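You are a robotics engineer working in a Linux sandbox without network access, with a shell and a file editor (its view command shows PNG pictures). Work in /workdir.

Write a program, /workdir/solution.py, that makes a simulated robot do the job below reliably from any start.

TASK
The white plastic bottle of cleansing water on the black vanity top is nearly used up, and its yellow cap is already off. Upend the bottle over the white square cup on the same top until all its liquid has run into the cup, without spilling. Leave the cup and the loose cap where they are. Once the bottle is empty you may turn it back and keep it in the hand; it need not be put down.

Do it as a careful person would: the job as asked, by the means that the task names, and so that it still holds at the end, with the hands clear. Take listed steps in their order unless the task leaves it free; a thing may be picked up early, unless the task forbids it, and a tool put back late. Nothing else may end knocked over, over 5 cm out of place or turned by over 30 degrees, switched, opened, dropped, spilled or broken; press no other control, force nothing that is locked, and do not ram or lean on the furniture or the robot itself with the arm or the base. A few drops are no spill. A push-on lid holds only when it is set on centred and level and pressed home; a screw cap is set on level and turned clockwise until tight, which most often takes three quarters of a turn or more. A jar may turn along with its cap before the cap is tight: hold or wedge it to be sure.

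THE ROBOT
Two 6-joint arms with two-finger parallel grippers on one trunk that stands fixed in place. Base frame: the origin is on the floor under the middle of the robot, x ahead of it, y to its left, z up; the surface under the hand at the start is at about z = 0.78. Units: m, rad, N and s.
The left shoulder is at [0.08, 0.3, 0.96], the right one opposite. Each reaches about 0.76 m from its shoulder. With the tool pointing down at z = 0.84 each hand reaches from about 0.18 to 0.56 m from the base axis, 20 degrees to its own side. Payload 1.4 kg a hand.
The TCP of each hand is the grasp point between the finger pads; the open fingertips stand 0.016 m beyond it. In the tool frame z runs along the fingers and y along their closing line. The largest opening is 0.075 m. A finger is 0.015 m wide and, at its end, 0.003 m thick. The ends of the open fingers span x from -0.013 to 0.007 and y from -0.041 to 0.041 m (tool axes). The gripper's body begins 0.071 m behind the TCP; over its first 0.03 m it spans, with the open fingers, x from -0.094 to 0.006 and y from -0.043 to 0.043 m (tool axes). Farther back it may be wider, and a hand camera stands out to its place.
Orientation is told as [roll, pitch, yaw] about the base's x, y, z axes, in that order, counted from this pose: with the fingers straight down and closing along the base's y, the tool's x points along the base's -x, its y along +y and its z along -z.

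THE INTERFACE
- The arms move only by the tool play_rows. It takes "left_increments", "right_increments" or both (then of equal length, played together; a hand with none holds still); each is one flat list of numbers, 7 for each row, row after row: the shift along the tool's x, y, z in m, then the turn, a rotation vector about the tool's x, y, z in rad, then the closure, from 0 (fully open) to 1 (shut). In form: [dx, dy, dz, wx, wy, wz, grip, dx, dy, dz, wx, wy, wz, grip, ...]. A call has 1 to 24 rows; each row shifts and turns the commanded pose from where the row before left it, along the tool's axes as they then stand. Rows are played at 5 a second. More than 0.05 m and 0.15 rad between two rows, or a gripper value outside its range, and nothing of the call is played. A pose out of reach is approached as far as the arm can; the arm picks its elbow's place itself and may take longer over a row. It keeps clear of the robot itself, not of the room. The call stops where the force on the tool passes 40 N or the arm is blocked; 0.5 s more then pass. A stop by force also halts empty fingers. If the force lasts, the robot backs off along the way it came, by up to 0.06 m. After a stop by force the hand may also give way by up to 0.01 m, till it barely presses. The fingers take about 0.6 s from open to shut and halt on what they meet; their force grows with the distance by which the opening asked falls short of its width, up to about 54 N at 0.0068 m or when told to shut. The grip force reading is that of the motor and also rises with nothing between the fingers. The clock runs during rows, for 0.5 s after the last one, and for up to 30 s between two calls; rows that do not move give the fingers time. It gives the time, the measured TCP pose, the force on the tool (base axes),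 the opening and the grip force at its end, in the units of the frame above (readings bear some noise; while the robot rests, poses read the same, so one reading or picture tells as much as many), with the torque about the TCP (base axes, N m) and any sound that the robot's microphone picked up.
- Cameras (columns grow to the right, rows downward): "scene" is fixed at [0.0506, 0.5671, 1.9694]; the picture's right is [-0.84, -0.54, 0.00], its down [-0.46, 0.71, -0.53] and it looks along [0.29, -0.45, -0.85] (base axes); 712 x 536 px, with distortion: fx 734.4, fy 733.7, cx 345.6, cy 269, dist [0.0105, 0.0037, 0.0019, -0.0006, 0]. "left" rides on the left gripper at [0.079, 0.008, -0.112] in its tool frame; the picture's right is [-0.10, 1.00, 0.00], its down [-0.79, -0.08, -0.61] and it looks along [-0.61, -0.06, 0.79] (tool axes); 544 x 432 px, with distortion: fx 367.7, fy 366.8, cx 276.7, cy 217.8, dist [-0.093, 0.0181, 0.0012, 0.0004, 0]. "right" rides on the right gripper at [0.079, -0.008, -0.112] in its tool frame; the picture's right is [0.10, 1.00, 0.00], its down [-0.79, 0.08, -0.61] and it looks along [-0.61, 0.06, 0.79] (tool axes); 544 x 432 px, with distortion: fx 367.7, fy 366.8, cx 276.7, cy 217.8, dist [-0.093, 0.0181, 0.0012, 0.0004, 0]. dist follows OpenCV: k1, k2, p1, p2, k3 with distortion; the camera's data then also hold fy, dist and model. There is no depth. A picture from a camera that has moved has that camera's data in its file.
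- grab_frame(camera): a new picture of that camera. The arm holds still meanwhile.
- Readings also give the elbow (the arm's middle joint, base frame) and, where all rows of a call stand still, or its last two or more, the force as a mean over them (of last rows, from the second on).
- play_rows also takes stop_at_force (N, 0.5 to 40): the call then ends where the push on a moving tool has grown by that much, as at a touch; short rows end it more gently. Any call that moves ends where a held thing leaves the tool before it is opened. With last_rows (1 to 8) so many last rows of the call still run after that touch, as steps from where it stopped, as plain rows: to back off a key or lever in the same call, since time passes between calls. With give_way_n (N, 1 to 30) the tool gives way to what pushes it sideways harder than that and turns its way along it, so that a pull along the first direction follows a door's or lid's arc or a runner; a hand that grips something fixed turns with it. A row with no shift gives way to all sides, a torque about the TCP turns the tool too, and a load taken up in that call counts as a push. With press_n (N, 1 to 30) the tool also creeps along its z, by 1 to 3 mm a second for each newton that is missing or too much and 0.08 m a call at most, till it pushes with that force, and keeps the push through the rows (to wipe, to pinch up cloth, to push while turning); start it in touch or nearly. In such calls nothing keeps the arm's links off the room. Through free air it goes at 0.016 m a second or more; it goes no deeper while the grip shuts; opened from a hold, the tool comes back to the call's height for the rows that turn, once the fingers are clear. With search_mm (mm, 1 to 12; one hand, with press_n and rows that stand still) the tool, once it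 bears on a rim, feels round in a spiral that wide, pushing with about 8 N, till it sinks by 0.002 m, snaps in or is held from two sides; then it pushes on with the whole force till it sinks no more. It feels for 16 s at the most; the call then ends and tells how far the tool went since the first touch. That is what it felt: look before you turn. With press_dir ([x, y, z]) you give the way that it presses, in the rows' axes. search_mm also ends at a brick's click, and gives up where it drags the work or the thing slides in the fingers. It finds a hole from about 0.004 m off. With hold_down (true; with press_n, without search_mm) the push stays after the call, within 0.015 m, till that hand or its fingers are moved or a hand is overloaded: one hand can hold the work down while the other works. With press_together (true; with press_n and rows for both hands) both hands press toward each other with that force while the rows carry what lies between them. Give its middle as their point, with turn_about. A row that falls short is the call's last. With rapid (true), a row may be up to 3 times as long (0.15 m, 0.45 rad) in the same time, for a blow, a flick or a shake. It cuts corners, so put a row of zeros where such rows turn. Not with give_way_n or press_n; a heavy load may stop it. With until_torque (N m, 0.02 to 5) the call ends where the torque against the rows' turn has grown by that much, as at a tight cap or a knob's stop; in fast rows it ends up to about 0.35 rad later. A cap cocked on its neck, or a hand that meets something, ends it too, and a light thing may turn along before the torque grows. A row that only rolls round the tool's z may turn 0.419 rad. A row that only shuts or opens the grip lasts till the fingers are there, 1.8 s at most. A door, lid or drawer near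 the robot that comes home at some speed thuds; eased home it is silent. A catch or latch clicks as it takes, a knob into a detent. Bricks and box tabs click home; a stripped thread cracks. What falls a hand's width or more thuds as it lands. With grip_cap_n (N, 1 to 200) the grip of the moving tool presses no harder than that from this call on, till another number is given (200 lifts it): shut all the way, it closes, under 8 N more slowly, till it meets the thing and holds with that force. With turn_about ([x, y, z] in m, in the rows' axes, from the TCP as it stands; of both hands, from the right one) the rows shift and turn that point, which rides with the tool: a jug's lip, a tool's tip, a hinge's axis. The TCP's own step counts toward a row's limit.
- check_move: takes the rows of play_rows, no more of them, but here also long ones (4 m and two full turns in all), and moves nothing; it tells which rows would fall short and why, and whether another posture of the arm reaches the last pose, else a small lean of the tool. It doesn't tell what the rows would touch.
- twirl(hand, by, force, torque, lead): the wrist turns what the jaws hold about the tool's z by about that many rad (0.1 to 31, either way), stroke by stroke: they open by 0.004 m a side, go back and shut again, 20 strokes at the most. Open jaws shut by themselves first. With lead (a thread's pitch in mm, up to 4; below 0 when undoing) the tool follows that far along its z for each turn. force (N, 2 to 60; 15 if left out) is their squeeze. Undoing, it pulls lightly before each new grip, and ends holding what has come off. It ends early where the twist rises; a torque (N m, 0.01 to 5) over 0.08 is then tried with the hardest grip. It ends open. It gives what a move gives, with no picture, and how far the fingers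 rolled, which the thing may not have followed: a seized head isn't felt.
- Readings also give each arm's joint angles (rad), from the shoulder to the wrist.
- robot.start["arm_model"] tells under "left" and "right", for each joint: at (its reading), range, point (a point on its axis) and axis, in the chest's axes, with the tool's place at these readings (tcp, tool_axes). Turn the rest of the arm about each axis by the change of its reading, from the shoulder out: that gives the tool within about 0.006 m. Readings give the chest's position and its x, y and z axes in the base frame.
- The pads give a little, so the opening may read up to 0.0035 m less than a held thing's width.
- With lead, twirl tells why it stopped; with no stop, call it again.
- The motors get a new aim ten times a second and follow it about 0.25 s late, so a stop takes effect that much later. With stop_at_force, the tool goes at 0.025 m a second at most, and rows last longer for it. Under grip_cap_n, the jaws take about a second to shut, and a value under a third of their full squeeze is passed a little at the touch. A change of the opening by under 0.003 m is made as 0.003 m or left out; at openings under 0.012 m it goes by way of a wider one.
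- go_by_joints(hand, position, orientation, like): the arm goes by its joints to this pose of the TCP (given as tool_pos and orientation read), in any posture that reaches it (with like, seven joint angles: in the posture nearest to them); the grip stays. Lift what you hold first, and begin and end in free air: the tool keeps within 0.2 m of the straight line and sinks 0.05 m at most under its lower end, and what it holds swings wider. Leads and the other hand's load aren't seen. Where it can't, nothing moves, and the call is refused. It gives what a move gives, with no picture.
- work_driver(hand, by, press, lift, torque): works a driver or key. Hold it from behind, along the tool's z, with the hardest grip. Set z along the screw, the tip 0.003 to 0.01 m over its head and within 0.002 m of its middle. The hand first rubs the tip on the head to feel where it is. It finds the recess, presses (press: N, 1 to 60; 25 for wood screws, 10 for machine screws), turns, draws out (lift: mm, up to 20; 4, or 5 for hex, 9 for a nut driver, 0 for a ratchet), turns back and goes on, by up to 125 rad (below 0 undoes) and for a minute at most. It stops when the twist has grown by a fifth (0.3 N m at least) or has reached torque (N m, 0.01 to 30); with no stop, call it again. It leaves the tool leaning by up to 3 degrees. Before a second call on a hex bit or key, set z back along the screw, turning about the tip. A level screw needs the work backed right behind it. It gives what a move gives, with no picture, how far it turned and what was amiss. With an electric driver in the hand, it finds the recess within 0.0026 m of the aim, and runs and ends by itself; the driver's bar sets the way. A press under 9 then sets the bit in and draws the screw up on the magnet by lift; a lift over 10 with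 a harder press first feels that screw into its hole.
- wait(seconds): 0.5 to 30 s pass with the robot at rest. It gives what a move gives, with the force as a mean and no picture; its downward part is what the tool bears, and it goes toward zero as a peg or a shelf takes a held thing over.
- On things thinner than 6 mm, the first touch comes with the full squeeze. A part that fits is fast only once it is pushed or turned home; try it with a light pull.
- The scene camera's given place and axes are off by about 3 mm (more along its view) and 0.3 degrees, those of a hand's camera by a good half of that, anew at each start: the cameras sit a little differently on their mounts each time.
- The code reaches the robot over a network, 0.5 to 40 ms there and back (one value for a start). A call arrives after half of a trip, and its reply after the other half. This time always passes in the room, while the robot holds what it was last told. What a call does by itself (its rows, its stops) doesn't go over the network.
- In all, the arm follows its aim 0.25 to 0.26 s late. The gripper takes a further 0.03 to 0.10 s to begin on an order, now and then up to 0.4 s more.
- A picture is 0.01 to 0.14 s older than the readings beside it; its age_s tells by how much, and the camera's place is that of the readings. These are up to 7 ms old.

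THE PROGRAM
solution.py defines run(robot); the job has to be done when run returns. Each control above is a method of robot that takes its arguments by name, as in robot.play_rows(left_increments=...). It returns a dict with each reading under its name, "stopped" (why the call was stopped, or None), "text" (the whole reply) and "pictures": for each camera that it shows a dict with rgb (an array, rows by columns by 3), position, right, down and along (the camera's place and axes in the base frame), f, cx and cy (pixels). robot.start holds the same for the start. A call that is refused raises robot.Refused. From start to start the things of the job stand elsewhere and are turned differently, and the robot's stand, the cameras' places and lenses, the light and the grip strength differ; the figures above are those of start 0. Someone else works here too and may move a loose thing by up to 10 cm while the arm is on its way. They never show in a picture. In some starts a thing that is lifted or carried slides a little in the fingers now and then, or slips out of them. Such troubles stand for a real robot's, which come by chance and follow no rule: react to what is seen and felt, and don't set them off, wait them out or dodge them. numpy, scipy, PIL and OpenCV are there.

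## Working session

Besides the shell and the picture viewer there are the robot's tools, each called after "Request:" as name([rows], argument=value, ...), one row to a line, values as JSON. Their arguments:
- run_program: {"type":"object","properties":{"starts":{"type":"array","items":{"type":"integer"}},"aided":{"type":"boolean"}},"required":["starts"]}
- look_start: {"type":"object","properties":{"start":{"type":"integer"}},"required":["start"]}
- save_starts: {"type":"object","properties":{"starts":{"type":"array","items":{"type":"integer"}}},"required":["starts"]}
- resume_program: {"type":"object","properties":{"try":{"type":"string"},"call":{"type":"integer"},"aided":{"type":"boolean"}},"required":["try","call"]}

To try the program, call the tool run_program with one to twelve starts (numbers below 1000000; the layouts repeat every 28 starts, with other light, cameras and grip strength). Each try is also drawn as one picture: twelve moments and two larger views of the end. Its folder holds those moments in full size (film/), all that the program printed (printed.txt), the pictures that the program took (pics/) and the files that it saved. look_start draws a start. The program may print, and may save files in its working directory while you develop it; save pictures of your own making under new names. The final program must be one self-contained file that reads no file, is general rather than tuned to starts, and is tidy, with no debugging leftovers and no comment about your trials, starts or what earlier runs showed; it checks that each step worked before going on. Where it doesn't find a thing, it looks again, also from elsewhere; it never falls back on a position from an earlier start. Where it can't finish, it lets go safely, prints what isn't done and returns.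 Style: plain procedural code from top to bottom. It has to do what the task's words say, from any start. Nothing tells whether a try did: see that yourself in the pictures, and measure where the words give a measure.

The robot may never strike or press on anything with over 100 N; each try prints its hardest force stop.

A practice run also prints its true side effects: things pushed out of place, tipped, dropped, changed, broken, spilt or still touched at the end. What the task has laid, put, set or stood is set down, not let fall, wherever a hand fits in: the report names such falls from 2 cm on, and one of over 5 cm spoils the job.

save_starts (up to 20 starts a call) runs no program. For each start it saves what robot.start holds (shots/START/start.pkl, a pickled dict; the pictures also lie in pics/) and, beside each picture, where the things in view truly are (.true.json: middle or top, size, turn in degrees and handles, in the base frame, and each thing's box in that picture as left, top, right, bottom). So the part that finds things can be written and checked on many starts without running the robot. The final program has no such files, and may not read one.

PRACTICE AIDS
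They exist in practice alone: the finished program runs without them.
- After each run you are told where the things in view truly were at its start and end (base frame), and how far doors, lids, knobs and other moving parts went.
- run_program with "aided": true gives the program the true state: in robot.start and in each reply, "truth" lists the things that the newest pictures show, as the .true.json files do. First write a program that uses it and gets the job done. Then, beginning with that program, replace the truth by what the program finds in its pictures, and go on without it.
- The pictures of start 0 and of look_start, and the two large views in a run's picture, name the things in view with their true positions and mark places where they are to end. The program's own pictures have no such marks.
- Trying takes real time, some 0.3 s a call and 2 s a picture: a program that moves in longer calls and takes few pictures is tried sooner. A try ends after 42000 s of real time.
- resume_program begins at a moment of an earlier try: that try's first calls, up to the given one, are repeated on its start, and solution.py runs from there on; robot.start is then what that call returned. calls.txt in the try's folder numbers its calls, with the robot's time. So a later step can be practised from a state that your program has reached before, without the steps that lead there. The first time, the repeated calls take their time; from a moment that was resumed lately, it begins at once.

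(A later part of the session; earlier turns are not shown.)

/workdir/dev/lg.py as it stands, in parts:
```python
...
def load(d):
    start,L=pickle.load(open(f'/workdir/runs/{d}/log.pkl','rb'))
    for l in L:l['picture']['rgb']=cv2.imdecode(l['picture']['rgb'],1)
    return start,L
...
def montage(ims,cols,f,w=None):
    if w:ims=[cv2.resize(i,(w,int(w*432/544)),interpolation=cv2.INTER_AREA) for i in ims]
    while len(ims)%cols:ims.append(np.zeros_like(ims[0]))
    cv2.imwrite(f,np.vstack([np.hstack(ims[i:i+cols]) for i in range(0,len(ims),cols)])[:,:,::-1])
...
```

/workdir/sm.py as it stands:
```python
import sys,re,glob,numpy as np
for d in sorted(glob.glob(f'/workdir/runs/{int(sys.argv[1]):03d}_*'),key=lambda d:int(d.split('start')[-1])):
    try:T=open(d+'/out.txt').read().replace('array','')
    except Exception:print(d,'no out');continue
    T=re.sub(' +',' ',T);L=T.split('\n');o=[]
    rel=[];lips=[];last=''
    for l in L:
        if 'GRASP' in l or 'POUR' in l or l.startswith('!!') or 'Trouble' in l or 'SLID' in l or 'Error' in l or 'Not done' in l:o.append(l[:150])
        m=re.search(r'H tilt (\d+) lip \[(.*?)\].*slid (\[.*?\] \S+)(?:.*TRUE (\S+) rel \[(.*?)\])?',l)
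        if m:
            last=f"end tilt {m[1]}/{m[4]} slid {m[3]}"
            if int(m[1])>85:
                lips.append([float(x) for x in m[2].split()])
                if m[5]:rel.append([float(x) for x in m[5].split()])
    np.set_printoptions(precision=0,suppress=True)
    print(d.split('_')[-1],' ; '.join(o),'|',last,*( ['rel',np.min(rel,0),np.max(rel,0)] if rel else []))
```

Request:
run_program(starts=[30,31,33,36,38,39,43,44], aided=true)

```text
start 30: the program ran to its end; ended at 144 s after 104 calls; force stops 0; side effects: none; picture: runs/014_start30/film.png
truly, at the start (base frame, m): micellar water bottle middle [0.62, -0.068, 0.846], turned -66.0 degrees; square cup middle [0.535, 0.054, 0.826], turned -164.0 degrees; contour palette lid middle [0.463, -0.325, 0.662], turned to -0.0 degrees (shut 0.0, open 130.0); wide vanity drawer middle [0.522, -0.257, 0.682], slid to 0.024 (shut 0.0, open 0.281); contour palette middle [0.463, -0.325, 0.653], turned -99.0 degrees; glass plate middle [0.607, -0.409, 0.782], turned -88.0 degrees; blush palette lid middle [0.454, -0.175, 0.662], turned to -0.0 degrees (shut 0.0, open 130.0); top vanity drawer middle [0.542, 0.082, 0.653], slid to 0.0 (shut 0.0, open 0.281); foundation cap middle [0.792, 0.208, 0.911], turned -90.0 degrees; foundation bottle middle [0.792, 0.208, 0.862], turned -90.0 degrees; end vanity drawer middle [0.548, -0.624, 0.682], slid to 0.0 (shut 0.0, open 0.281); mirror colour key middle [0.797, -0.37, 0.789], slid to -0.0 (shut 0.0, open 0.002); lid middle [0.69, 0.01, 0.789], turned -90.0 degrees; mirror power key middle [0.797, -0.406, 0.789], slid to -0.0 (shut 0.0, open 0.002); concealer tube cap middle [0.796, 0.156, 0.913], turned -90.0 degrees; mirror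 dimmer key middle [0.797, -0.442, 0.789], slid to -0.0 (shut 0.0, open 0.002)
truly, at the end (base frame, m): micellar water bottle middle [0.618, -0.062, 0.957], turned -64.0 degrees; square cup middle [0.535, 0.054, 0.826], turned -164.0 degrees; serum cap middle [0.79, -0.039, 0.906], turned -90.0 degrees; lid middle [0.69, 0.01, 0.789], turned -90.0 degrees; night cream cap middle [0.794, 0.011, 0.891], turned -90.0 degrees; serum bottle middle [0.79, -0.039, 0.857], turned -90.0 degrees; trinket box middle [0.825, -0.017, 0.996], turned -90.0 degrees; trinket box lid middle [0.825, -0.017, 1.029], turned to -0.0 degrees (shut 0.0, open 95.0); night cream jar middle [0.794, 0.011, 0.852], turned -90.0 degrees; cuticle oil cap middle [0.816, -0.141, 0.864], turned -90.0 degrees; blush stick cap middle [0.796, 0.077, 0.897], turned -90.0 degrees; brow pencil cap middle [0.816, 0.025, 1.063], turned -90.0 degrees; toner cap middle [0.852, -0.018, 0.939], turned -90.0 degrees; eye pencil middle [0.798, 0.106, 1.026], turned -90.0 degrees; lip gloss middle [0.834, 0.048, 1.024], turned -90.0 degrees; lash case lid middle [0.817, -0.099, 0.818], turned to -0.0 degrees (shut 0.0, open 100.0)
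truly, parts that move: contour palette lid turns from 0 (shut) to 130 (open) degrees: -0 at the start, -0 to -0 on the way, -0 at the end; wide vanity drawer slides from 0 (shut) to 281 (open) mm: 24 at the start, 24 to 24 on the way, 24 at the end; blush palette lid turns from 0 (shut) to 130 (open) degrees: -0 at the start, -0 to -0 on the way, -0 at the end; top vanity drawer slides from 0 (shut) to 281 (open) mm: 0 at the start, 0 to 0 on the way, 0 at the end; end vanity drawer slides from 0 (shut) to 281 (open) mm: 0 at the start, 0 to 0 on the way, 0 at the end; mirror colour key slides from 0 (shut) to 2 (open) mm: -0 at the start, -0 to -0 on the way, -0 at the end; mirror power key slides from 0 (shut) to 2 (open) mm: -0 at the start, -0 to -0 on the way, -0 at the end; mirror dimmer key slides from 0 (shut) to 2 (open) mm: -0 at the start, -0 to -0 on the way, -0 at the end
Done: the bottle was upended over the cup and has drained.

start 31: the program ran to its end; ended at 142 s after 102 calls; force stops 0; side effects: none; picture: runs/014_start31/film.png
truly, at the start (base frame, m): micellar water bottle middle [0.498, -0.092, 0.846], turned 104.0 degrees; square cup middle [0.631, 0.081, 0.826], turned -67.0 degrees; blush palette lid middle [0.504, -0.225, 0.662], turned to -0.0 degrees (shut 0.0, open 130.0); contour palette lid middle [0.513, -0.375, 0.662], turned to -0.0 degrees (shut 0.0, open 130.0); wide vanity drawer middle [0.572, -0.307, 0.682], slid to 0.024 (shut 0.0, open 0.281); glass plate middle [0.657, -0.459, 0.782], turned -88.0 degrees; top vanity drawer middle [0.592, 0.032, 0.653], slid to 0.0 (shut 0.0, open 0.281); lid middle [0.74, -0.04, 0.789], turned -90.0 degrees
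truly, at the end (base frame, m): micellar water bottle middle [0.492, -0.088, 0.958], turned 96.0 degrees; square cup middle [0.631, 0.081, 0.826], turned -67.0 degrees; lid middle [0.74, -0.04, 0.789], turned -90.0 degrees; serum cap middle [0.84, -0.089, 0.906], turned -90.0 degrees; top vanity drawer middle [0.592, 0.032, 0.653], slid to 0.0 (shut 0.0, open 0.281); night cream cap middle [0.844, -0.039, 0.891], turned -90.0 degrees; serum bottle middle [0.84, -0.089, 0.857], turned -90.0 degrees; wide vanity drawer middle [0.572, -0.307, 0.682], slid to 0.024 (shut 0.0, open 0.281); night cream jar middle [0.844, -0.039, 0.852], turned -90.0 degrees; blush stick cap middle [0.846, 0.027, 0.897], turned -90.0 degrees; trinket box middle [0.875, -0.067, 0.996], turned -90.0 degrees; eye pencil middle [0.848, 0.056, 1.026], turned -90.0 degrees; trinket box lid middle [0.875, -0.067, 1.029], turned to -0.0 degrees (shut 0.0, open 95.0); brow pencil cap middle [0.866, -0.025, 1.063], turned -90.0 degrees; blush stick middle [0.846, 0.027, 0.856], turned -90.0 degrees; cuticle oil cap middle [0.866, -0.191, 0.864], turned -90.0 degrees
truly, parts that move: blush palette lid turns from 0 (shut) to 130 (open) degrees: -0 at the start, -0 to -0 on the way, -0 at the end; contour palette lid turns from 0 (shut) to 130 (open) degrees: -0 at the start, -0 to -0 on the way, -0 at the end; wide vanity drawer slides from 0 (shut) to 281 (open) mm: 24 at the start, 24 to 24 on the way, 24 at the end; top vanity drawer slides from 0 (shut) to 281 (open) mm: 0 at the start, 0 to 0 on the way, 0 at the end; second vanity drawer slides from 0 (shut) to 281 (open) mm: 0 at the start, 0 to 0 on the way, 0 at the end; lash case lid turns from 0 (shut) to 100 (open) degrees: -0 at the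 start, -0 to -0 on the way, -0 at the end; trinket box lid turns from 0 (shut) to 95 (open) degrees: -0 at the start, -0 to -0 on the way, -0 at the end
Done: the bottle was upended over the cup and has drained.

start 33: the program ran to its end; ended at 145 s after 105 calls; force stops 0; side effects: none; picture: runs/014_start33/film.png
truly, at the start (base frame, m): micellar water bottle middle [0.681, -0.02, 0.846], turned 171.0 degrees; square cup middle [0.5, -0.014, 0.826], turned -3.0 degrees; blush palette lid middle [0.504, -0.275, 0.662], turned to -0.0 degrees (shut 0.0, open 130.0); wide vanity drawer middle [0.572, -0.357, 0.682], slid to 0.024 (shut 0.0, open 0.281); contour palette lid middle [0.513, -0.425, 0.662], turned to -0.0 degrees (shut 0.0, open 130.0); glass plate middle [0.657, -0.509, 0.782], turned -88.0 degrees; water jug middle [0.56, 0.66, 0.83], turned -70.0 degrees; top vanity drawer middle [0.592, -0.018, 0.653], slid to 0.0 (shut 0.0, open 0.281); rinsing bowl middle [0.385, 0.735, 0.825], turned -90.0 degrees
truly, at the end (base frame, m): micellar water bottle middle [0.676, -0.015, 0.971], turned 172.0 degrees; square cup middle [0.5, -0.014, 0.826], turned -3.0 degrees; eye pencil middle [0.848, 0.006, 1.026], turned -90.0 degrees; blush stick cap middle [0.846, -0.023, 0.897], turned -90.0 degrees; concealer tube cap middle [0.846, 0.056, 0.913], turned -90.0 degrees; pencil tub middle [0.875, -0.021, 1.007], turned -90.0 degrees; cosmetics rack middle [0.877, -0.008, 1.025], turned -90.0 degrees; eye pencil cap middle [0.848, 0.042, 1.073], turned -90.0 degrees; night cream cap middle [0.844, -0.089, 0.891], turned -90.0 degrees; concealer tube middle [0.846, 0.026, 0.866], turned -90.0 degrees; mascara tube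 middle [0.884, 0.01, 1.03], turned -90.0 degrees; lid middle [0.74, -0.09, 0.789], turned -90.0 degrees; lip gloss middle [0.884, -0.052, 1.024], turned -90.0 degrees; foundation cap middle [0.842, 0.108, 0.911], turned -90.0 degrees; brow pencil cap middle [0.866, -0.075, 1.063], turned -90.0 degrees; serum cap middle [0.84, -0.139, 0.906], turned -90.0 degrees
truly, parts that move: blush palette lid turns from 0 (shut) to 130 (open) degrees: -0 at the start, -0 to -0 on the way, -0 at the end; wide vanity drawer slides from 0 (shut) to 281 (open) mm: 24 at the start, 24 to 24 on the way, 24 at the end; contour palette lid turns from 0 (shut) to 130 (open) degrees: -0 at the start, -0 to -0 on the way, -0 at the end; top vanity drawer slides from 0 (shut) to 281 (open) mm: 0 at the start, 0 to 0 on the way, 0 at the end; trinket box lid turns from 0 (shut) to 95 (open) degrees: -0 at the start, -0 to -0 on the way, -0 at the end; palette lid turns from 0 (shut) to 130 (open) degrees: -0 at the start, -0 to -0 on the way, -0 at the end; lash case lid turns from 0 (shut) to 100 (open) degrees: -0 at the start, -0 to -0 on the way, -0 at the end
Done: the bottle was upended over the cup and has drained.

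start 36: the program ran to its end; ended at 147 s after 108 calls; force stops 0; side effects: none; picture: runs/014_start36/film.png
truly, at the start (base frame, m): micellar water bottle middle [0.521, 0.022, 0.846], turned 56.0 degrees; square cup middle [0.607, 0.145, 0.826], turned -158.0 degrees; contour palette lid middle [0.513, -0.325, 0.662], turned to -0.0 degrees (shut 0.0, open 130.0); wide vanity drawer middle [0.572, -0.257, 0.682], slid to 0.024 (shut 0.0, open 0.281); blush palette lid middle [0.504, -0.175, 0.662], turned to -0.0 degrees (shut 0.0, open 130.0); glass plate middle [0.657, -0.409, 0.782], turned -88.0 degrees; top vanity drawer middle [0.592, 0.082, 0.653], slid to 0.0 (shut 0.0, open 0.281); end vanity drawer middle [0.598, -0.624, 0.682], slid to 0.0 (shut 0.0, open 0.281)
truly, at the end (base frame, m): micellar water bottle middle [0.525, 0.024, 0.963], turned 58.0 degrees; square cup middle [0.607, 0.145, 0.826], turned -158.0 degrees; lid middle [0.74, 0.01, 0.789], turned -90.0 degrees; serum cap middle [0.84, -0.039, 0.906], turned -90.0 degrees; night cream cap middle [0.844, 0.011, 0.891], turned -90.0 degrees; top vanity drawer middle [0.592, 0.082, 0.653], slid to 0.0 (shut 0.0, open 0.281); blush stick cap middle [0.846, 0.077, 0.897], turned -90.0 degrees; eye pencil middle [0.848, 0.106, 1.026], turned -90.0 degrees; night cream jar middle [0.844, 0.011, 0.852], turned -90.0 degrees; serum bottle middle [0.84, -0.039, 0.857], turned -90.0 degrees; blush stick middle [0.846, 0.077, 0.856], turned -90.0 degrees; concealer tube cap middle [0.846, 0.156, 0.913], turned -90.0 degrees; trinket box middle [0.875, -0.017, 0.996], turned -90.0 degrees; brow pencil cap middle [0.866, 0.025, 1.063], turned -90.0 degrees;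 concealer tube middle [0.846, 0.126, 0.866], turned -90.0 degrees; pencil tub middle [0.875, 0.079, 1.007], turned -90.0 degrees
truly, parts that move: contour palette lid turns from 0 (shut) to 130 (open) degrees: -0 at the start, -0 to -0 on the way, -0 at the end; wide vanity drawer slides from 0 (shut) to 281 (open) mm: 24 at the start, 24 to 24 on the way, 24 at the end; blush palette lid turns from 0 (shut) to 130 (open) degrees: -0 at the start, -0 to -0 on the way, -0 at the end; top vanity drawer slides from 0 (shut) to 281 (open) mm: 0 at the start, 0 to 0 on the way, 0 at the end; end vanity drawer slides from 0 (shut) to 281 (open) mm: 0 at the start, 0 to 0 on the way, 0 at the end; palette lid turns from 0 (shut) to 130 (open) degrees: -0 at the start, -0 to -0 on the way, -0 at the end
Done: the bottle was upended over the cup and has drained.

start 38: the program ran to its end; ended at 144 s after 105 calls; force stops 0; side effects: none; picture: runs/014_start38/film.png
truly, at the start (base frame, m): micellar water bottle middle [0.623, -0.063, 0.846], turned -27.0 degrees; square cup middle [0.621, 0.056, 0.826], turned -135.0 degrees; contour palette lid middle [0.613, -0.325, 0.662], turned to -0.0 degrees (shut 0.0, open 130.0); blush palette lid middle [0.604, -0.175, 0.662], turned to -0.0 degrees (shut 0.0, open 130.0); wide vanity drawer middle [0.672, -0.257, 0.682], slid to 0.024 (shut 0.0, open 0.281); glass plate middle [0.757, -0.409, 0.782], turned -88.0 degrees; top vanity drawer middle [0.692, 0.082, 0.653], slid to 0.0 (shut 0.0, open 0.281)
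truly, at the end (base frame, m): micellar water bottle middle [0.623, -0.058, 0.97], turned -26.0 degrees; square cup middle [0.621, 0.056, 0.826], turned -135.0 degrees; lid middle [0.84, 0.01, 0.789], turned -90.0 degrees; serum cap middle [0.94, -0.039, 0.906], turned -90.0 degrees; night cream cap middle [0.944, 0.011, 0.891], turned -90.0 degrees; blush palette lid middle [0.604, -0.175, 0.662], turned to -0.0 degrees (shut 0.0, open 130.0); serum bottle middle [0.94, -0.039, 0.857], turned -90.0 degrees; night cream jar middle [0.944, 0.011, 0.852], turned -90.0 degrees; trinket box middle [0.975, -0.017, 0.996], turned -90.0 degrees; trinket box lid middle [0.975, -0.017, 1.029], turned to -0.0 degrees (shut 0.0, open 95.0); blush stick cap middle [0.946, 0.077, 0.897], turned -90.0 degrees; wide vanity drawer middle [0.672, -0.257, 0.682], slid to 0.024 (shut 0.0, open 0.281); top vanity drawer middle [0.692, 0.082, 0.653], slid to 0.0 (shut 0.0, open 0.281); eye pencil middle [0.948, 0.106, 1.026], turned -90.0 degrees; brow pencil cap middle [0.966, 0.025, 1.063], turned -90.0 degrees; brow pencil middle [0.966, 0.055, 1.021], turned -90.0 degrees
truly, parts that move: contour palette lid turns from 0 (shut) to 130 (open) degrees: -0 at the start, -0 to -0 on the way, -0 at the end; blush palette lid turns from 0 (shut) to 130 (open) degrees: -0 at the start, -0 to -0 on the way, -0 at the end; wide vanity drawer slides from 0 (shut) to 281 (open) mm: 24 at the start, 24 to 24 on the way, 24 at the end; top vanity drawer slides from 0 (shut) to 281 (open) mm: 0 at the start, 0 to 0 on the way, 0 at the end; lash case lid turns from 0 (shut) to 100 (open) degrees: -0 at the start, -0 to -0 on the way, -0 at the end; trinket box lid turns from 0 (shut) to 95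 (open) degrees: -0 at the start, -0 to -0 on the way, -0 at the end; palette lid turns from 0 (shut) to 130 (open) degrees: -0 at the start, -0 to -0 on the way, -0 at the end
Done: the bottle was upended over the cup and has drained.

start 39: the program ran to its end; ended at 250 s after 156 calls; force stops 0; side effects: none; picture: runs/014_start39/film.png
truly, at the start (base frame, m): micellar water bottle middle [0.454, -0.076, 0.846], turned -96.0 degrees; square cup middle [0.611, -0.042, 0.826], turned -27.0 degrees; blush palette lid middle [0.454, -0.275, 0.662], turned to -0.0 degrees (shut 0.0, open 130.0); wide vanity drawer middle [0.522, -0.357, 0.682], slid to 0.024 (shut 0.0, open 0.281); contour palette lid middle [0.463, -0.425, 0.662], turned to -0.0 degrees (shut 0.0, open 130.0); glass plate middle [0.607, -0.509, 0.782], turned -88.0 degrees; lid middle [0.69, -0.09, 0.789], turned -90.0 degrees; water jug middle [0.51, 0.66, 0.83], turned -70.0 degrees; top vanity drawer middle [0.542, -0.018, 0.653], slid to 0.0 (shut 0.0, open 0.281); cuticle oil cap middle [0.816, -0.241, 0.864], turned -90.0 degrees; wedge perfume bottle middle [0.817, -0.282, 0.822], turned -90.0 degrees; serum cap middle [0.79, -0.139, 0.906], turned -90.0 degrees; serum bottle middle [0.79, -0.139, 0.857], turned -90.0 degrees; cuticle oil bottle middle [0.816, -0.241, 0.834], turned -90.0 degrees; lash case lid middle [0.817, -0.199, 0.818], turned to -0.0 degrees (shut 0.0, open 100.0); foundation cap middle [0.792, 0.108, 0.911], turned -90.0 degrees
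truly, at the end (base frame, m): micellar water bottle middle [0.454, -0.076, 0.846], turned -96.0 degrees; square cup middle [0.611, -0.042, 0.826], turned -27.0 degrees; blush palette lid middle [0.454, -0.275, 0.662], turned to -0.0 degrees (shut 0.0, open 130.0)
truly, parts that move: blush palette lid turns from 0 (shut) to 130 (open) degrees: -0 at the start, -0 to -0 on the way, -0 at the end; wide vanity drawer slides from 0 (shut) to 281 (open) mm: 24 at the start, 24 to 24 on the way, 24 at the end; contour palette lid turns from 0 (shut) to 130 (open) degrees: -0 at the start, -0 to -0 on the way, -0 at the end; top vanity drawer slides from 0 (shut) to 281 (open) mm: 0 at the start, 0 to 0 on the way, 0 at the end; lash case lid turns from 0 (shut) to 100 (open) degrees: -0 at the start, -0 to -0 on the way, -0 at the end; trinket box lid turns from 0 (shut) to 95 (open) degrees: -0 at the start, -0 to -0 on the way, -0 at the end; second vanity drawer slides from 0 (shut) to 281 (open) mm: 0 at the start, 0 to 0 on the way, 0 at the end; palette lid turns from 0 (shut) to 130 (open) degrees: -0 at the start, -0 to -0 on the way, -0 at the end
Trouble: the bottle is no longer in sight|Trouble: the bottle is no longer in sight|Trouble: the bottle is no longer in sight|Trouble: the bottle is no longer in sight|Not done: the bottle has not been emptied into the cup.

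start 43: the program ran to its end; ended at 392 s after 270 calls; force stops 0; side effects: something was spilt; picture: runs/014_start43/film.png
truly, at the start (base frame, m): micellar water bottle middle [0.491, -0.013, 0.846], turned -12.0 degrees; square cup middle [0.633, 0.13, 0.826], turned 26.0 degrees; wide vanity drawer middle [0.522, -0.307, 0.682], slid to 0.024 (shut 0.0, open 0.281); blush palette lid middle [0.454, -0.225, 0.662], turned to -0.0 degrees (shut 0.0, open 130.0); contour palette lid middle [0.463, -0.375, 0.662], turned to -0.0 degrees (shut 0.0, open 130.0); glass plate middle [0.607, -0.459, 0.782], turned -88.0 degrees; top vanity drawer middle [0.542, 0.032, 0.653], slid to 0.0 (shut 0.0, open 0.281); lid middle [0.69, -0.04, 0.789], turned -90.0 degrees; foundation cap middle [0.792, 0.158, 0.911], turned -90.0 degrees; foundation bottle middle [0.792, 0.158, 0.862], turned -90.0 degrees; wedge perfume bottle middle [0.817, -0.232, 0.822], turned -90.0 degrees; cuticle oil cap middle [0.816, -0.191, 0.864], turned -90.0 degrees; cuticle oil bottle middle [0.816, -0.191, 0.834], turned -90.0 degrees; water jug middle [0.51, 0.71, 0.83], turned -70.0 degrees; concealer tube cap middle [0.796, 0.106, 0.913], turned -90.0 degrees; serum cap middle [0.79, -0.089, 0.906], turned -90.0 degrees
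truly, at the end (base frame, m): micellar water bottle middle [0.491, -0.018, 0.966], turned -12.0 degrees; square cup middle [0.633, 0.13, 0.826], turned 26.0 degrees; lid middle [0.69, -0.04, 0.789], turned -90.0 degrees; night cream cap middle [0.794, -0.039, 0.891], turned -90.0 degrees; serum cap middle [0.79, -0.089, 0.906], turned -90.0 degrees; eye pencil middle [0.798, 0.056, 1.026], turned -90.0 degrees; blush stick cap middle [0.796, 0.027, 0.897], turned -90.0 degrees; brow pencil middle [0.816, 0.005, 1.021], turned -90.0 degrees; night cream jar middle [0.794, -0.039, 0.852], turned -90.0 degrees; top vanity drawer middle [0.542, 0.032, 0.653], slid to 0.0 (shut 0.0, open 0.281); serum bottle middle [0.79, -0.089, 0.857], turned -90.0 degrees; blush stick middle [0.796, 0.027, 0.856], turned -90.0 degrees; concealer tube cap middle [0.796, 0.106, 0.913], turned -90.0 degrees; brow pencil cap middle [0.816, -0.025, 1.063], turned -90.0 degrees; trinket box middle [0.825, -0.067, 0.996], turned -90.0 degrees; pencil tub middle [0.825, 0.029, 1.007], turned -90.0 degrees
truly, parts that move: wide vanity drawer slides from 0 (shut) to 281 (open) mm: 24 at the start, 24 to 24 on the way, 24 at the end; blush palette lid turns from 0 (shut) to 130 (open) degrees: -0 at the start, -0 to -0 on the way, -0 at the end; contour palette lid turns from 0 (shut) to 130 (open) degrees: -0 at the start, -0 to -0 on the way, -0 at the end; top vanity drawer slides from 0 (shut) to 281 (open) mm: 0 at the start, 0 to 0 on the way, 0 at the end; mirror colour key slides from 0 (shut) to 2 (open) mm: -0 at the start, -0 to -0 on the way, -0 at the end; mirror power key slides from 0 (shut) to 2 (open) mm: -0 at the start, -0 to -0 on the way, -0 at the end; end vanity drawer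 slides from 0 (shut) to 281 (open) mm: 0 at the start, 0 to 0 on the way, 0 at the end; trinket box lid turns from 0 (shut) to 95 (open) degrees: -0 at the start, -0 to -0 on the way, -0 at the end
Trouble: the hand can't upend the bottle where the cup stands|Done: the bottle was upended over the cup and has drained.

start 44: the program ran to its end; ended at 189 s after 132 calls; force stops 0; side effects: something was spilt; picture: runs/014_start44/film.png
truly, at the start (base frame, m): micellar water bottle middle [0.618, 0.081, 0.846], turned -77.0 degrees; square cup middle [0.531, 0.03, 0.826], turned -166.0 degrees; glass plate middle [0.557, -0.409, 0.782], turned -88.0 degrees; wide vanity drawer middle [0.472, -0.257, 0.682], slid to 0.024 (shut 0.0, open 0.281); contour palette lid middle [0.413, -0.325, 0.662], turned to -0.0 degrees (shut 0.0, open 130.0); contour palette middle [0.413, -0.325, 0.653], turned -99.0 degrees; blush palette lid middle [0.404, -0.175, 0.662], turned to -0.0 degrees (shut 0.0, open 130.0); blush palette middle [0.404, -0.175, 0.653], turned -84.0 degrees; top vanity drawer middle [0.492, 0.082, 0.653], slid to 0.0 (shut 0.0, open 0.281); foundation cap middle [0.742, 0.208, 0.911], turned -90.0 degrees; foundation bottle middle [0.742, 0.208, 0.862], turned -90.0 degrees; mirror colour key middle [0.747, -0.37, 0.789], slid to -0.0 (shut 0.0, open 0.002); mirror power key middle [0.747, -0.406, 0.789], slid to -0.0 (shut 0.0, open 0.002); concealer tube cap middle [0.746, 0.156, 0.913], turned -90.0 degrees; mirror dimmer key middle [0.747, -0.442, 0.789], slid to -0.0 (shut 0.0, open 0.002); lid middle [0.64, 0.01, 0.789], turned -90.0 degrees
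truly, at the end (base frame, m): micellar water bottle middle [0.614, 0.077, 0.978], turned -86.0 degrees; square cup middle [0.531, 0.03, 0.826], turned -166.0 degrees; eye pencil middle [0.748, 0.106, 1.026], turned -90.0 degrees; blush stick cap middle [0.746, 0.077, 0.897], turned -90.0 degrees; pencil tub middle [0.775, 0.079, 1.007], turned -90.0 degrees; cosmetics rack middle [0.777, 0.092, 1.025], turned -90.0 degrees; concealer tube cap middle [0.746, 0.156, 0.913], turned -90.0 degrees; night cream cap middle [0.744, 0.011, 0.891], turned -90.0 degrees; eye pencil cap middle [0.748, 0.142, 1.073], turned -90.0 degrees; brow pencil cap middle [0.766, 0.025, 1.063], turned -90.0 degrees; trinket box middle [0.775, -0.017, 0.996], turned -90.0 degrees; serum cap middle [0.74, -0.039, 0.906], turned -90.0 degrees; trinket box lid middle [0.775, -0.017, 1.029], turned to -0.0 degrees (shut 0.0, open 95.0); concealer tube middle [0.746, 0.126, 0.866], turned -90.0 degrees; blush stick middle [0.746, 0.077, 0.856], turned -90.0 degrees; lip gloss cap middle [0.784, 0.033, 1.069], turned -90.0 degrees
truly, parts that move: wide vanity drawer slides from 0 (shut) to 281 (open) mm: 24 at the start, 24 to 24 on the way, 24 at the end; contour palette lid turns from 0 (shut) to 130 (open) degrees: -0 at the start, -0 to -0 on the way, -0 at the end; blush palette lid turns from 0 (shut) to 130 (open) degrees: -0 at the start, -0 to -0 on the way, -0 at the end; top vanity drawer slides from 0 (shut) to 281 (open) mm: 0 at the start, 0 to 0 on the way, 0 at the end; mirror colour key slides from 0 (shut) to 2 (open) mm: -0 at the start, -0 to -0 on the way, -0 at the end; mirror power key slides from 0 (shut) to 2 (open) mm: -0 at the start, -0 to -0 on the way, -0 at the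 end; mirror dimmer key slides from 0 (shut) to 2 (open) mm: -0 at the start, -0 to -0 on the way, -0 at the end; end vanity drawer slides from 0 (shut) to 281 (open) mm: 0 at the start, 0 to 0 on the way, 0 at the end
Trouble: neither hand can take the bottle and upend it over the cup|Done: the bottle was upended over the cup and has drained.
```

```bash
cd /workdir; python sm.py 14 | cut -c1-700; echo; sed 's/array//g; s/  */ /g' runs/014_start39/out.txt | head -20 | cut -c1-170
```

```text
start30 [21 t26] GRASP right 0 20 7.3 ; [48 t68] POUR [ 54. -22.9 43.2 0. ] [ 54. -78.5 114. 0. ] 17 | end tilt 149/148 slid [ 0. -0.1] 0.1 rel [-0. -4.  3.] [5. 0. 5.]
start31 [21 t25] GRASP left 0 20 8.7 ; [49 t69] POUR [ 52. -22.9 53.3 0. ] [ 44. -78.5 114. 0.2] 16 ; [55 t77] H tilt 70 lip [-11.5 -12.3 61.3] miss 8.4 slid [ 1.6 -0.4] -5.0 w 44.8 SLID TRUE 70 rel [-2.3 0.9 0.9] | end tilt 139/138 slid [ 1.6 -0.6] -5.3 rel [-3. -0.  2.] [-0.  2.  5.]
start33 [21 t26] GRASP right 20 20 7.1 ; [49 t68] POUR [ 54. -22.9 43.2 0. ] [ 54. -78.5 114. 0. ] 17 | end tilt 151/150 slid [-0. -0.2] 0.2 rel [-0. -2.  1.] [1. 1. 3.]
start36 [21 t25] GRASP left 0 20 7.4 ; [49 t67] POUR [ 62. 22.9 -33. 0. ] [ 62. 78.5 -114. 0. ] 18 | end tilt 151/151 slid [0. 0.] 0.0 rel [-1. -1.  2.] [1. 3. 3.]
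start38 [21 t26] GRASP left 20 20 8.9 ; [49 t69] POUR [ 52. 22.9 -43.2 0. ] [ 44. 78.5 -114. 0.2] 17 | end tilt 146/146 slid [-0.6 0.6] -0.3 rel [-2. -1.  0.] [1. 1. 2.]
start39 [21 t26] GRASP right -30 20 9.0 ; PRINT Trouble: the bottle is no longer in sight ; [60 t84] GRASP right 30 20 9.0 ; PRINT Trouble: the bottle is no longer in sight ; [99 t144] GRASP right 30 20 8.9 ; PRINT Trouble: the bottle is no longer in sight ; [138 t207] GRASP right 30 20 9.0 ; PRINT Trouble: the bottle is no longer in sight ; PRINT Not done: the bottle has not been emptied into the cup. | 
start43 [21 t26] GRASP left 0 20 8.5 ; [50 t69] POUR [ 54. 22.9 -43.2 0. ] [ 54. 78.5 -114. 0. ] 17 ; [62 t84] H tilt 64 lip [-16.5 13.5 58.5] miss 2.4 slid [-11. -1.6] -24.6 w 45.6 SLID TRUE 82 rel [ 1.5 -8.1 1.3] ; [65 t88] H tilt 88 lip [24.9 17.9 32.7] miss 2.1 slid [-0.6 0.4] -0.6 w 45.6 SLID TRUE 88 rel [ 2.5 3. -0.5] ; [68 t92] H tilt 73 lip [-12.9 11. 38.3] miss 13.7 slid [-11.2 -2.1] -25.3 w 45.6 SLID TRUE 93 rel [ -1.9 -11. 1.4] ; [77 t109] H tilt 63 lip [ -2.5 16.8 133.3] miss 3.6 slid [-0. 0.1] -0.0 w 45.6 SLID TRUE 63 rel [ 2.4 0.1 -0.7] ; [84 t115] POUR [ 54. 22.9 -43.2 0. ] [ 54. 78.5 -114. 0. ] 17 ; [96 t130] H tilt 64 lip [-16.7 12.4 60. ] miss 2.3 slid [-11.3 -1.6] -24.9 w 
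start44 !! choose_grasp RuntimeError('neither hand can take the bottle and upend it over the cup') ; PRINT Trouble: neither hand can take the bottle and upend it over the cup ; [42 t61] GRASP left -50 20 9.1 ; [73 t108] POUR [ 62. -22.9 33. 0. ] [ 62. -78.5 114. 0. ] 18 | end tilt 148/145 slid [ 0.2 -0.8] -2.0 rel [-1. -1.  2.] [1. 3. 5.]

[21 t26] locate bottle #0 l0.88/2.5 l0.90/2.5 l0.72/3.0 l0.54/3.1 r0.66/4.3 r0.93/3.5 r0.92/2.7 r0.93/3.6 r0.92/3.2 s0.56/1.4 1.8s
[21 t26] locate cup #1 l0.63/4.8 l0.65/3.4 l0.62/4.2 r0.86/4.4 r0.83/4.3 r0.86/3.1 r0.82/2.7 r0.88/4.0 s0.85/2.9 8.5s
 adjust {'bottle': ([2.3, 0.9]), 'cup': ([3.5, 0.7])} 0.7s
rack [760. 130.1] {'left': ([-0.3, 0.1, 0.1, 3.5, -0.2, -1.6]), 'right': ([ 0. , 0.2, -0.1, 1.4, 1.1, -1.7])}
[21 t26] GRASP right -30 20 9.0
[26 t43] locate bottle #0 r0.70/1.3 s0.90/0.6 0.0s
[26 t43] locate cup #1 l0.60/1.0 r0.59/0.8 s0.87/0.8 0.0s
 adjust {'bottle': ([2.4, 0.9]), 'cup': ([3.4, 0.7])} 0.6s
 settled [0.2 1.2 0.9]
[31 t48] locate bottle #2 r0.64/1.7 s0.88/0.5 0.3s
[31 t48] locate cup #1 l0.59/0.6 s0.87/0.8 0.0s
 adjust {'bottle': ([ 2.9, -0.3]), 'cup': ([3.3, 0.7])} 0.8s
 settled [ 0.2 -0.5 0.5]
[36 t52] locate bottle NOT FOUND
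PRINT Trouble: the bottle is no longer in sight
[60 t84] locate bottle #3 l0.87/1.1 l0.86/0.9 l0.66/1.6 l0.54/1.4 r0.68/1.7 r0.93/1.2 r0.92/1.0 r0.92/1.0 r0.90/0.5 s0.49/0.6 1.8s
[60 t84] locate cup #4 l0.50/1.9 l0.64/3.0 l0.69/2.8 l0.68/3.1 l0.50/1.9 r0.88/3.2 r0.84/3.2 r0.84/3.3 r0.78/2.5 r0.87/3.0 s0.87/2.7 7.7s
 adjust {'bottle': ([2.4, 1.1]), 'cup': ([2.9, 1. ])} 1.6s
rack [758. 134.3] {'left': ([-0.5, 0.1, 0.1, 3.4, -0.3, -1.8]), 'right': ([-0.1, 0.3, 0. , 1.3, 1. , -1.9])}
[60 t84] GRASP right 30 20 9.0
```

```bash
cd /workdir; sed 's/array//g; s/  */ /g' runs/014_start44/out.txt | grep -v "settled\|locate cup #" | cut -c1-150
```

```text
[21 t25] locate bottle #0 l0.76/2.8 l0.88/3.1 l0.89/2.8 l0.89/4.2 l0.70/2.5 r0.65/3.7 r0.62/3.7 s0.78/1.3 2.0s
 adjust {'bottle': ([-0.4, -0.8]), 'cup': ([ 2. , -0.2])} 0.8s
rack [708.4 224.9] {'left': ([-0.3, 0.2, 0.1, 0.6, -0.7, 0.9]), 'right': ([-0.3, 0.2, 0.1, -0.8, -0.6, 1.3])}
!! choose_grasp RuntimeError('neither hand can take the bottle and upend it over the cup')
PRINT Trouble: neither hand can take the bottle and upend it over the cup
[42 t61] locate bottle #2 l0.76/1.0 l0.88/1.4 l0.88/1.9 l0.90/2.7 l0.72/0.9 r0.62/1.4 r0.54/2.7 r0.51/1.6 s0.80/0.7 1.7s
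 adjust {'bottle': ([ 0.2, -0.1]), 'cup': ([2.3, 0.5])} 1.2s
rack [708.4 230.6] {'left': ([-0.4, 0.2, 0.1, 0.6, -0.7, 0.9]), 'right': ([-0.4, 0.4, 0.1, -1. , -0.7, 1.2])}
[42 t61] GRASP left -50 20 9.1
[47 t77] locate bottle #2 r0.61/2.2 s0.79/0.6 0.0s
 adjust {'bottle': ([ 0.1, -0.5]), 'cup': ([2.1, 0.4])} 1.4s
[52 t82] locate bottle #2 r0.61/1.8 s0.80/0.6 0.0s
 adjust {'bottle': ([-0.5, -0.6]), 'cup': ([1.3, 0.3])} 1.6s
[59 t89] locate bottle #2 s0.61/0.5 0.4s
 adjust {'bottle': ([-0.5, -0.6]), 'cup': ([1.3, 0.4])} 1.1s
[67 t99] H tilt 2 lip [ 97.7 49.7 140.6] miss 19.6 slid [0.7 0.8] -0.4 w 45.5 TRUE 2 rel [0.4 1. 1. ]
 adjust {'bottle': ([2.7, 1.5]), 'cup': ([1.4, 0.5])} 1.3s
[73 t108] H tilt 62 lip [-17. -4.9 138.3] miss 0.5 slid [0.8 0.3] -0.8 w 45.1 TRUE 62 rel [-1.4 -0.9 2.1]
 adjust {'bottle': ([157.3, 73.5]), 'cup': ([1.8, 0.4])} 1.6s
[73 t108] POUR [ 62. -22.9 33. 0. ] [ 62. -78.5 114. 0. ] 18
[76 t113] H tilt 62 lip [-16.7 -7.4 64.6] miss 6.5 slid [0.8 0.3] -0.8 w 45.1 TRUE 61 rel [-2.8 -1.5 0.9]
[79 t116] H tilt 68 lip [-14.4 -6.8 57.3] miss 6.7 slid [0.8 0.2] -1.0 w 45.1 TRUE 67 rel [-1.7 -0.9 1.3]
[82 t120] H tilt 74 lip [-13.7 -9.6 44.5] miss 0.9 slid [0.8 0.2] -1.1 w 45.1 TRUE 73 rel [-2.6 -2.1 2. ]
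[85 t123] H tilt 79 lip [-13. -10.8 40.9] miss 1.8 slid [ 1. -0.2] -1.3 w 45.1 TRUE 78 rel [-2. -1.7 2.9]
[85 t123] locate cup NOT FOUND
[88 t127] H tilt 85 lip [-10.6 -11.5 33.8] miss 2.5 slid [0.9 0.2] -0.9 w 45.1 TRUE 84 rel [-1.1 -1.1 2. ]
[91 t130] H tilt 90 lip [ -6.4 -14.5 33.4] miss 2.4 slid [0.9 0.2] -0.8 w 45.1 TRUE 88 rel [-0.7 -1.2 2.5]
[91 t130] locate cup NOT FOUND
[94 t134] H tilt 94 lip [ -5.4 -11.9 28.8] miss 0.6 slid [0.8 0.2] -1.0 w 45.1 TRUE 93 rel [-0.2 0.3 2.2]
[94 t134] locate cup NOT FOUND
[97 t138] H tilt 98 lip [ -2.7 -13.4 27.8] miss 2.3 slid [0.9 0.2] -1.0 w 45.1 TRUE 96 rel [ 0.2 -0.9 3.7]
[97 t138] locate cup NOT FOUND
[100 t141] H tilt 101 lip [ -1. -11.5 21.7] miss 0.5 slid [0.8 0.5] -0.6 w 45.1 TRUE 99 rel [ 0. -1.2 2.9]
[103 t144] H tilt 107 lip [ -0.2 -10.9 21.9] miss 1.0 slid [0.9 0.7] 0.0 w 45.1 TRUE 104 rel [-0.4 -1.1 1.5]
[106 t147] H tilt 111 lip [ -0.6 -10.4 24.8] miss 1.0 slid [0.8 0.4] -0.8 w 45.1 TRUE 110 rel [-0.3 -1. 3.7]
[109 t150] H tilt 116 lip [ -0.8 -10.4 28.7] miss 1.3 slid [0.8 0.3] -0.8 w 45.1 TRUE 115 rel [-0. 0.1 3. ]
[112 t153] H tilt 121 lip [-2. -9.5 33.4] miss 1.5 slid [ 0.5 -0.2] -1.6 w 44.6 TRUE 120 rel [-0. 0.9 2.4]
[115 t156] H tilt 126 lip [ -2.6 -11.6 40.4] miss 1.1 slid [ 0.7 -0.3] -1.5 w 44.6 TRUE 125 rel [-0.4 1. 3.4]
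[118 t158] H tilt 132 lip [ -1.3 -10.1 44.6] miss 1.0 slid [ 0.7 -0.3] -1.4 w 44.6 TRUE 130 rel [-0. 2. 3.4]
[121 t161] H tilt 136 lip [-0.7 -8.7 49.4] miss 1.1 slid [-0.6 -0.3] -2.8 w 44.6 TRUE 135 rel [-0.6 1.4 4. ]
[124 t164] H tilt 143 lip [ -1.9 -11. 55.2] miss 1.6 slid [ 0.4 -1. ] -1.8 w 44.6 TRUE 140 rel [-0.7 1.8 3.9]
[127 t167] H tilt 146 lip [-1.8 -7.3 55.6] miss 2.1 slid [-0.6 -0.7] -3.3 w 44.6 TRUE 145 rel [0.6 3. 4. ]
[129 t176] H tilt 148 lip [-2.1 -8.7 55.8] miss 2.1 slid [ 0.2 -0.8] -2.0 w 44.6 TRUE 145 rel [0.5 2.9 4.7]
PRINT Done: the bottle was upended over the cup and has drained.
```

```bash
cd /workdir/dev; cat > t23.py <<'E'
from lg import *
d,cam=sys.argv[1:3];ns=[int(x) for x in sys.argv[3].split(',')];w=int(sys.argv[4]) if len(sys.argv)>4 else 400
start,L=load(d);ims=[]
for n in ns:
    l=min((l for l in L if l['camera']==cam),key=lambda l:abs(l['n']-n));im=l['picture']['rgb'].copy()
    im=np.uint8(255*(im/255.)**.7)
    cv2.putText(im,str(l['n']),(5,25),0,.8,(255,255,0),2);ims.append(im)
montage(ims,min(len(ims),1600//w),'/workdir/pics/v.png',w)
E
python t23.py 014_start44 left 62,71,90,96,99,102,108,114; cp ../pics/v.png ../pics/v1.png; python t23.py 014_start44 right 72,91,97,100,103,109,115,127;  cat ../runs/014_start44/printed.txt | head; ls ../runs/014_start44/film
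```

```text
Trouble: neither hand can take the bottle and upend it over the cup|Done: the bottle was upended over the cup and has drained.
00_0s.png
01_18s.png
02_26s.png
03_54s.png
04_74s.png
05_82s.png
06_97s.png
07_106s.png
08_123s.png
09_147s.png
10_164s.png
11_189s.png
```

View /workdir/pics/v1.png

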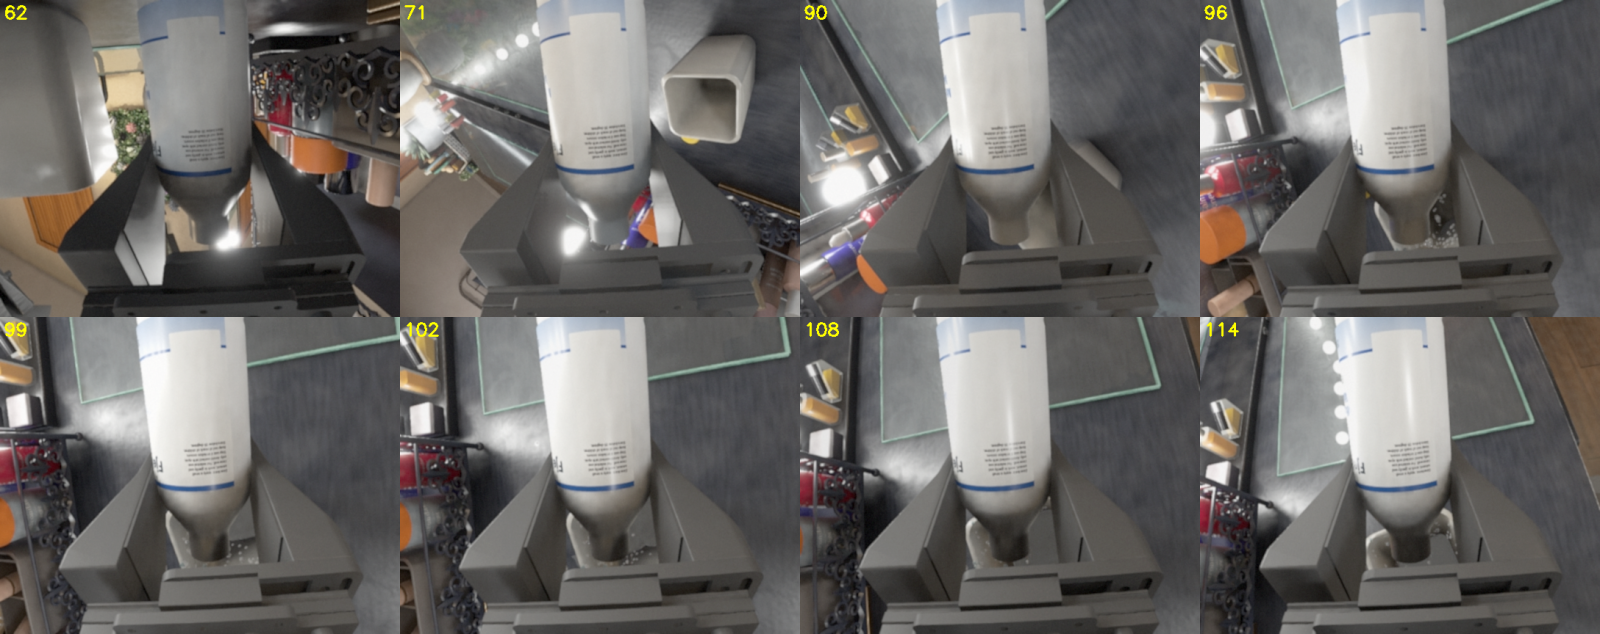

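View /workdir/pics/v.png

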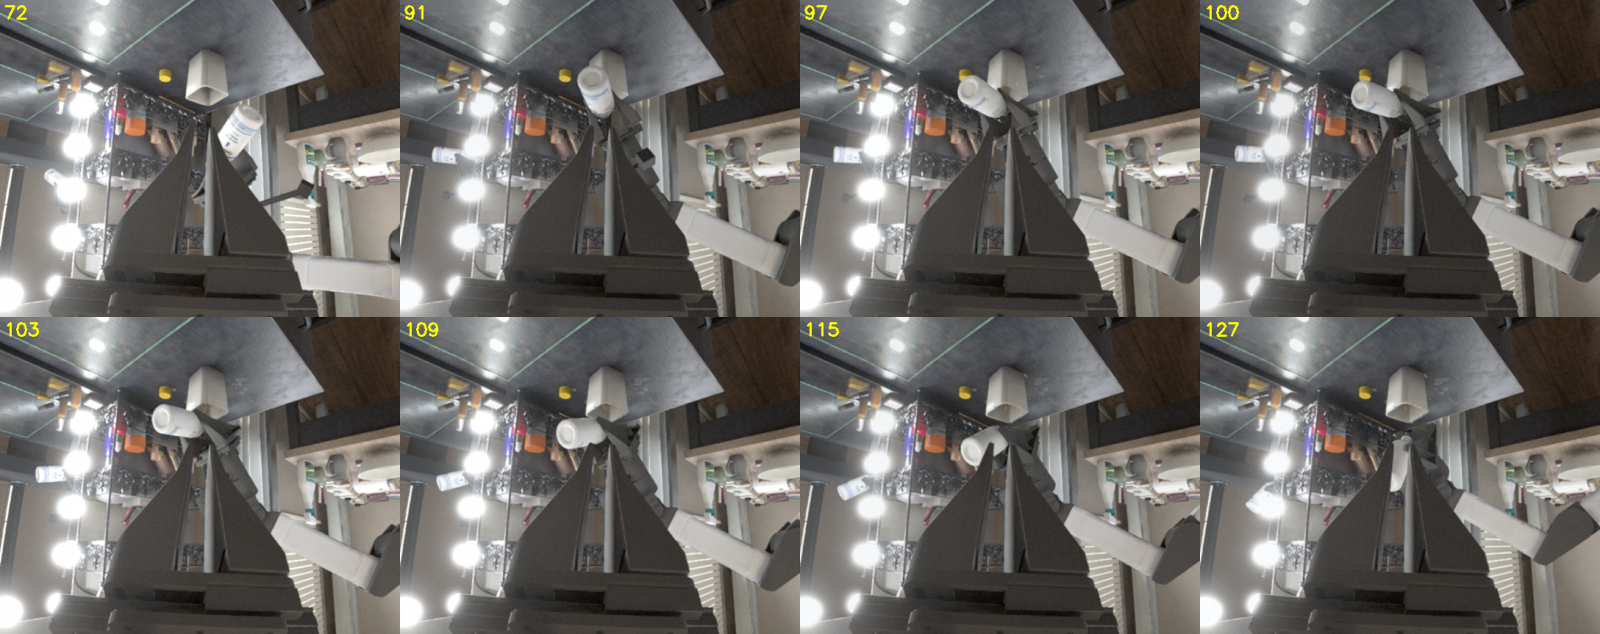

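```bash
cd /workdir/dev; cat > t24.py <<'E'
from lg import *
d=sys.argv[1];start,L=load(d);ims=[]
for spec in sys.argv[2:]:
    cam,n,x,y,s=spec.split(',');n,x,y,s=int(n),int(x),int(y),int(s)
    l=min((l for l in L if l['camera']==cam),key=lambda l:abs(l['n']-n));im=l['picture']['rgb'][max(y-s,0):y+s,max(x-s,0):x+s]
    im=np.uint8(255*(im/255.)**.7);im=cv2.resize(im,(400,400),interpolation=cv2.INTER_CUBIC)
    cv2.putText(im,cam[0]+str(l['n']),(5,25),0,.8,(255,255,0),2);ims.append(im)
montage(ims,min(4,len(ims)),'/workdir/pics/v.png')
E
python t24.py 014_start44 left,93,290,300,60 left,96,290,300,60 left,99,290,300,60 left,102,290,300,60 right,94,300,110,70 right,97,300,110,70 right,100,300,110,70 right,127,300,110,70
```

```text
(no output)
```

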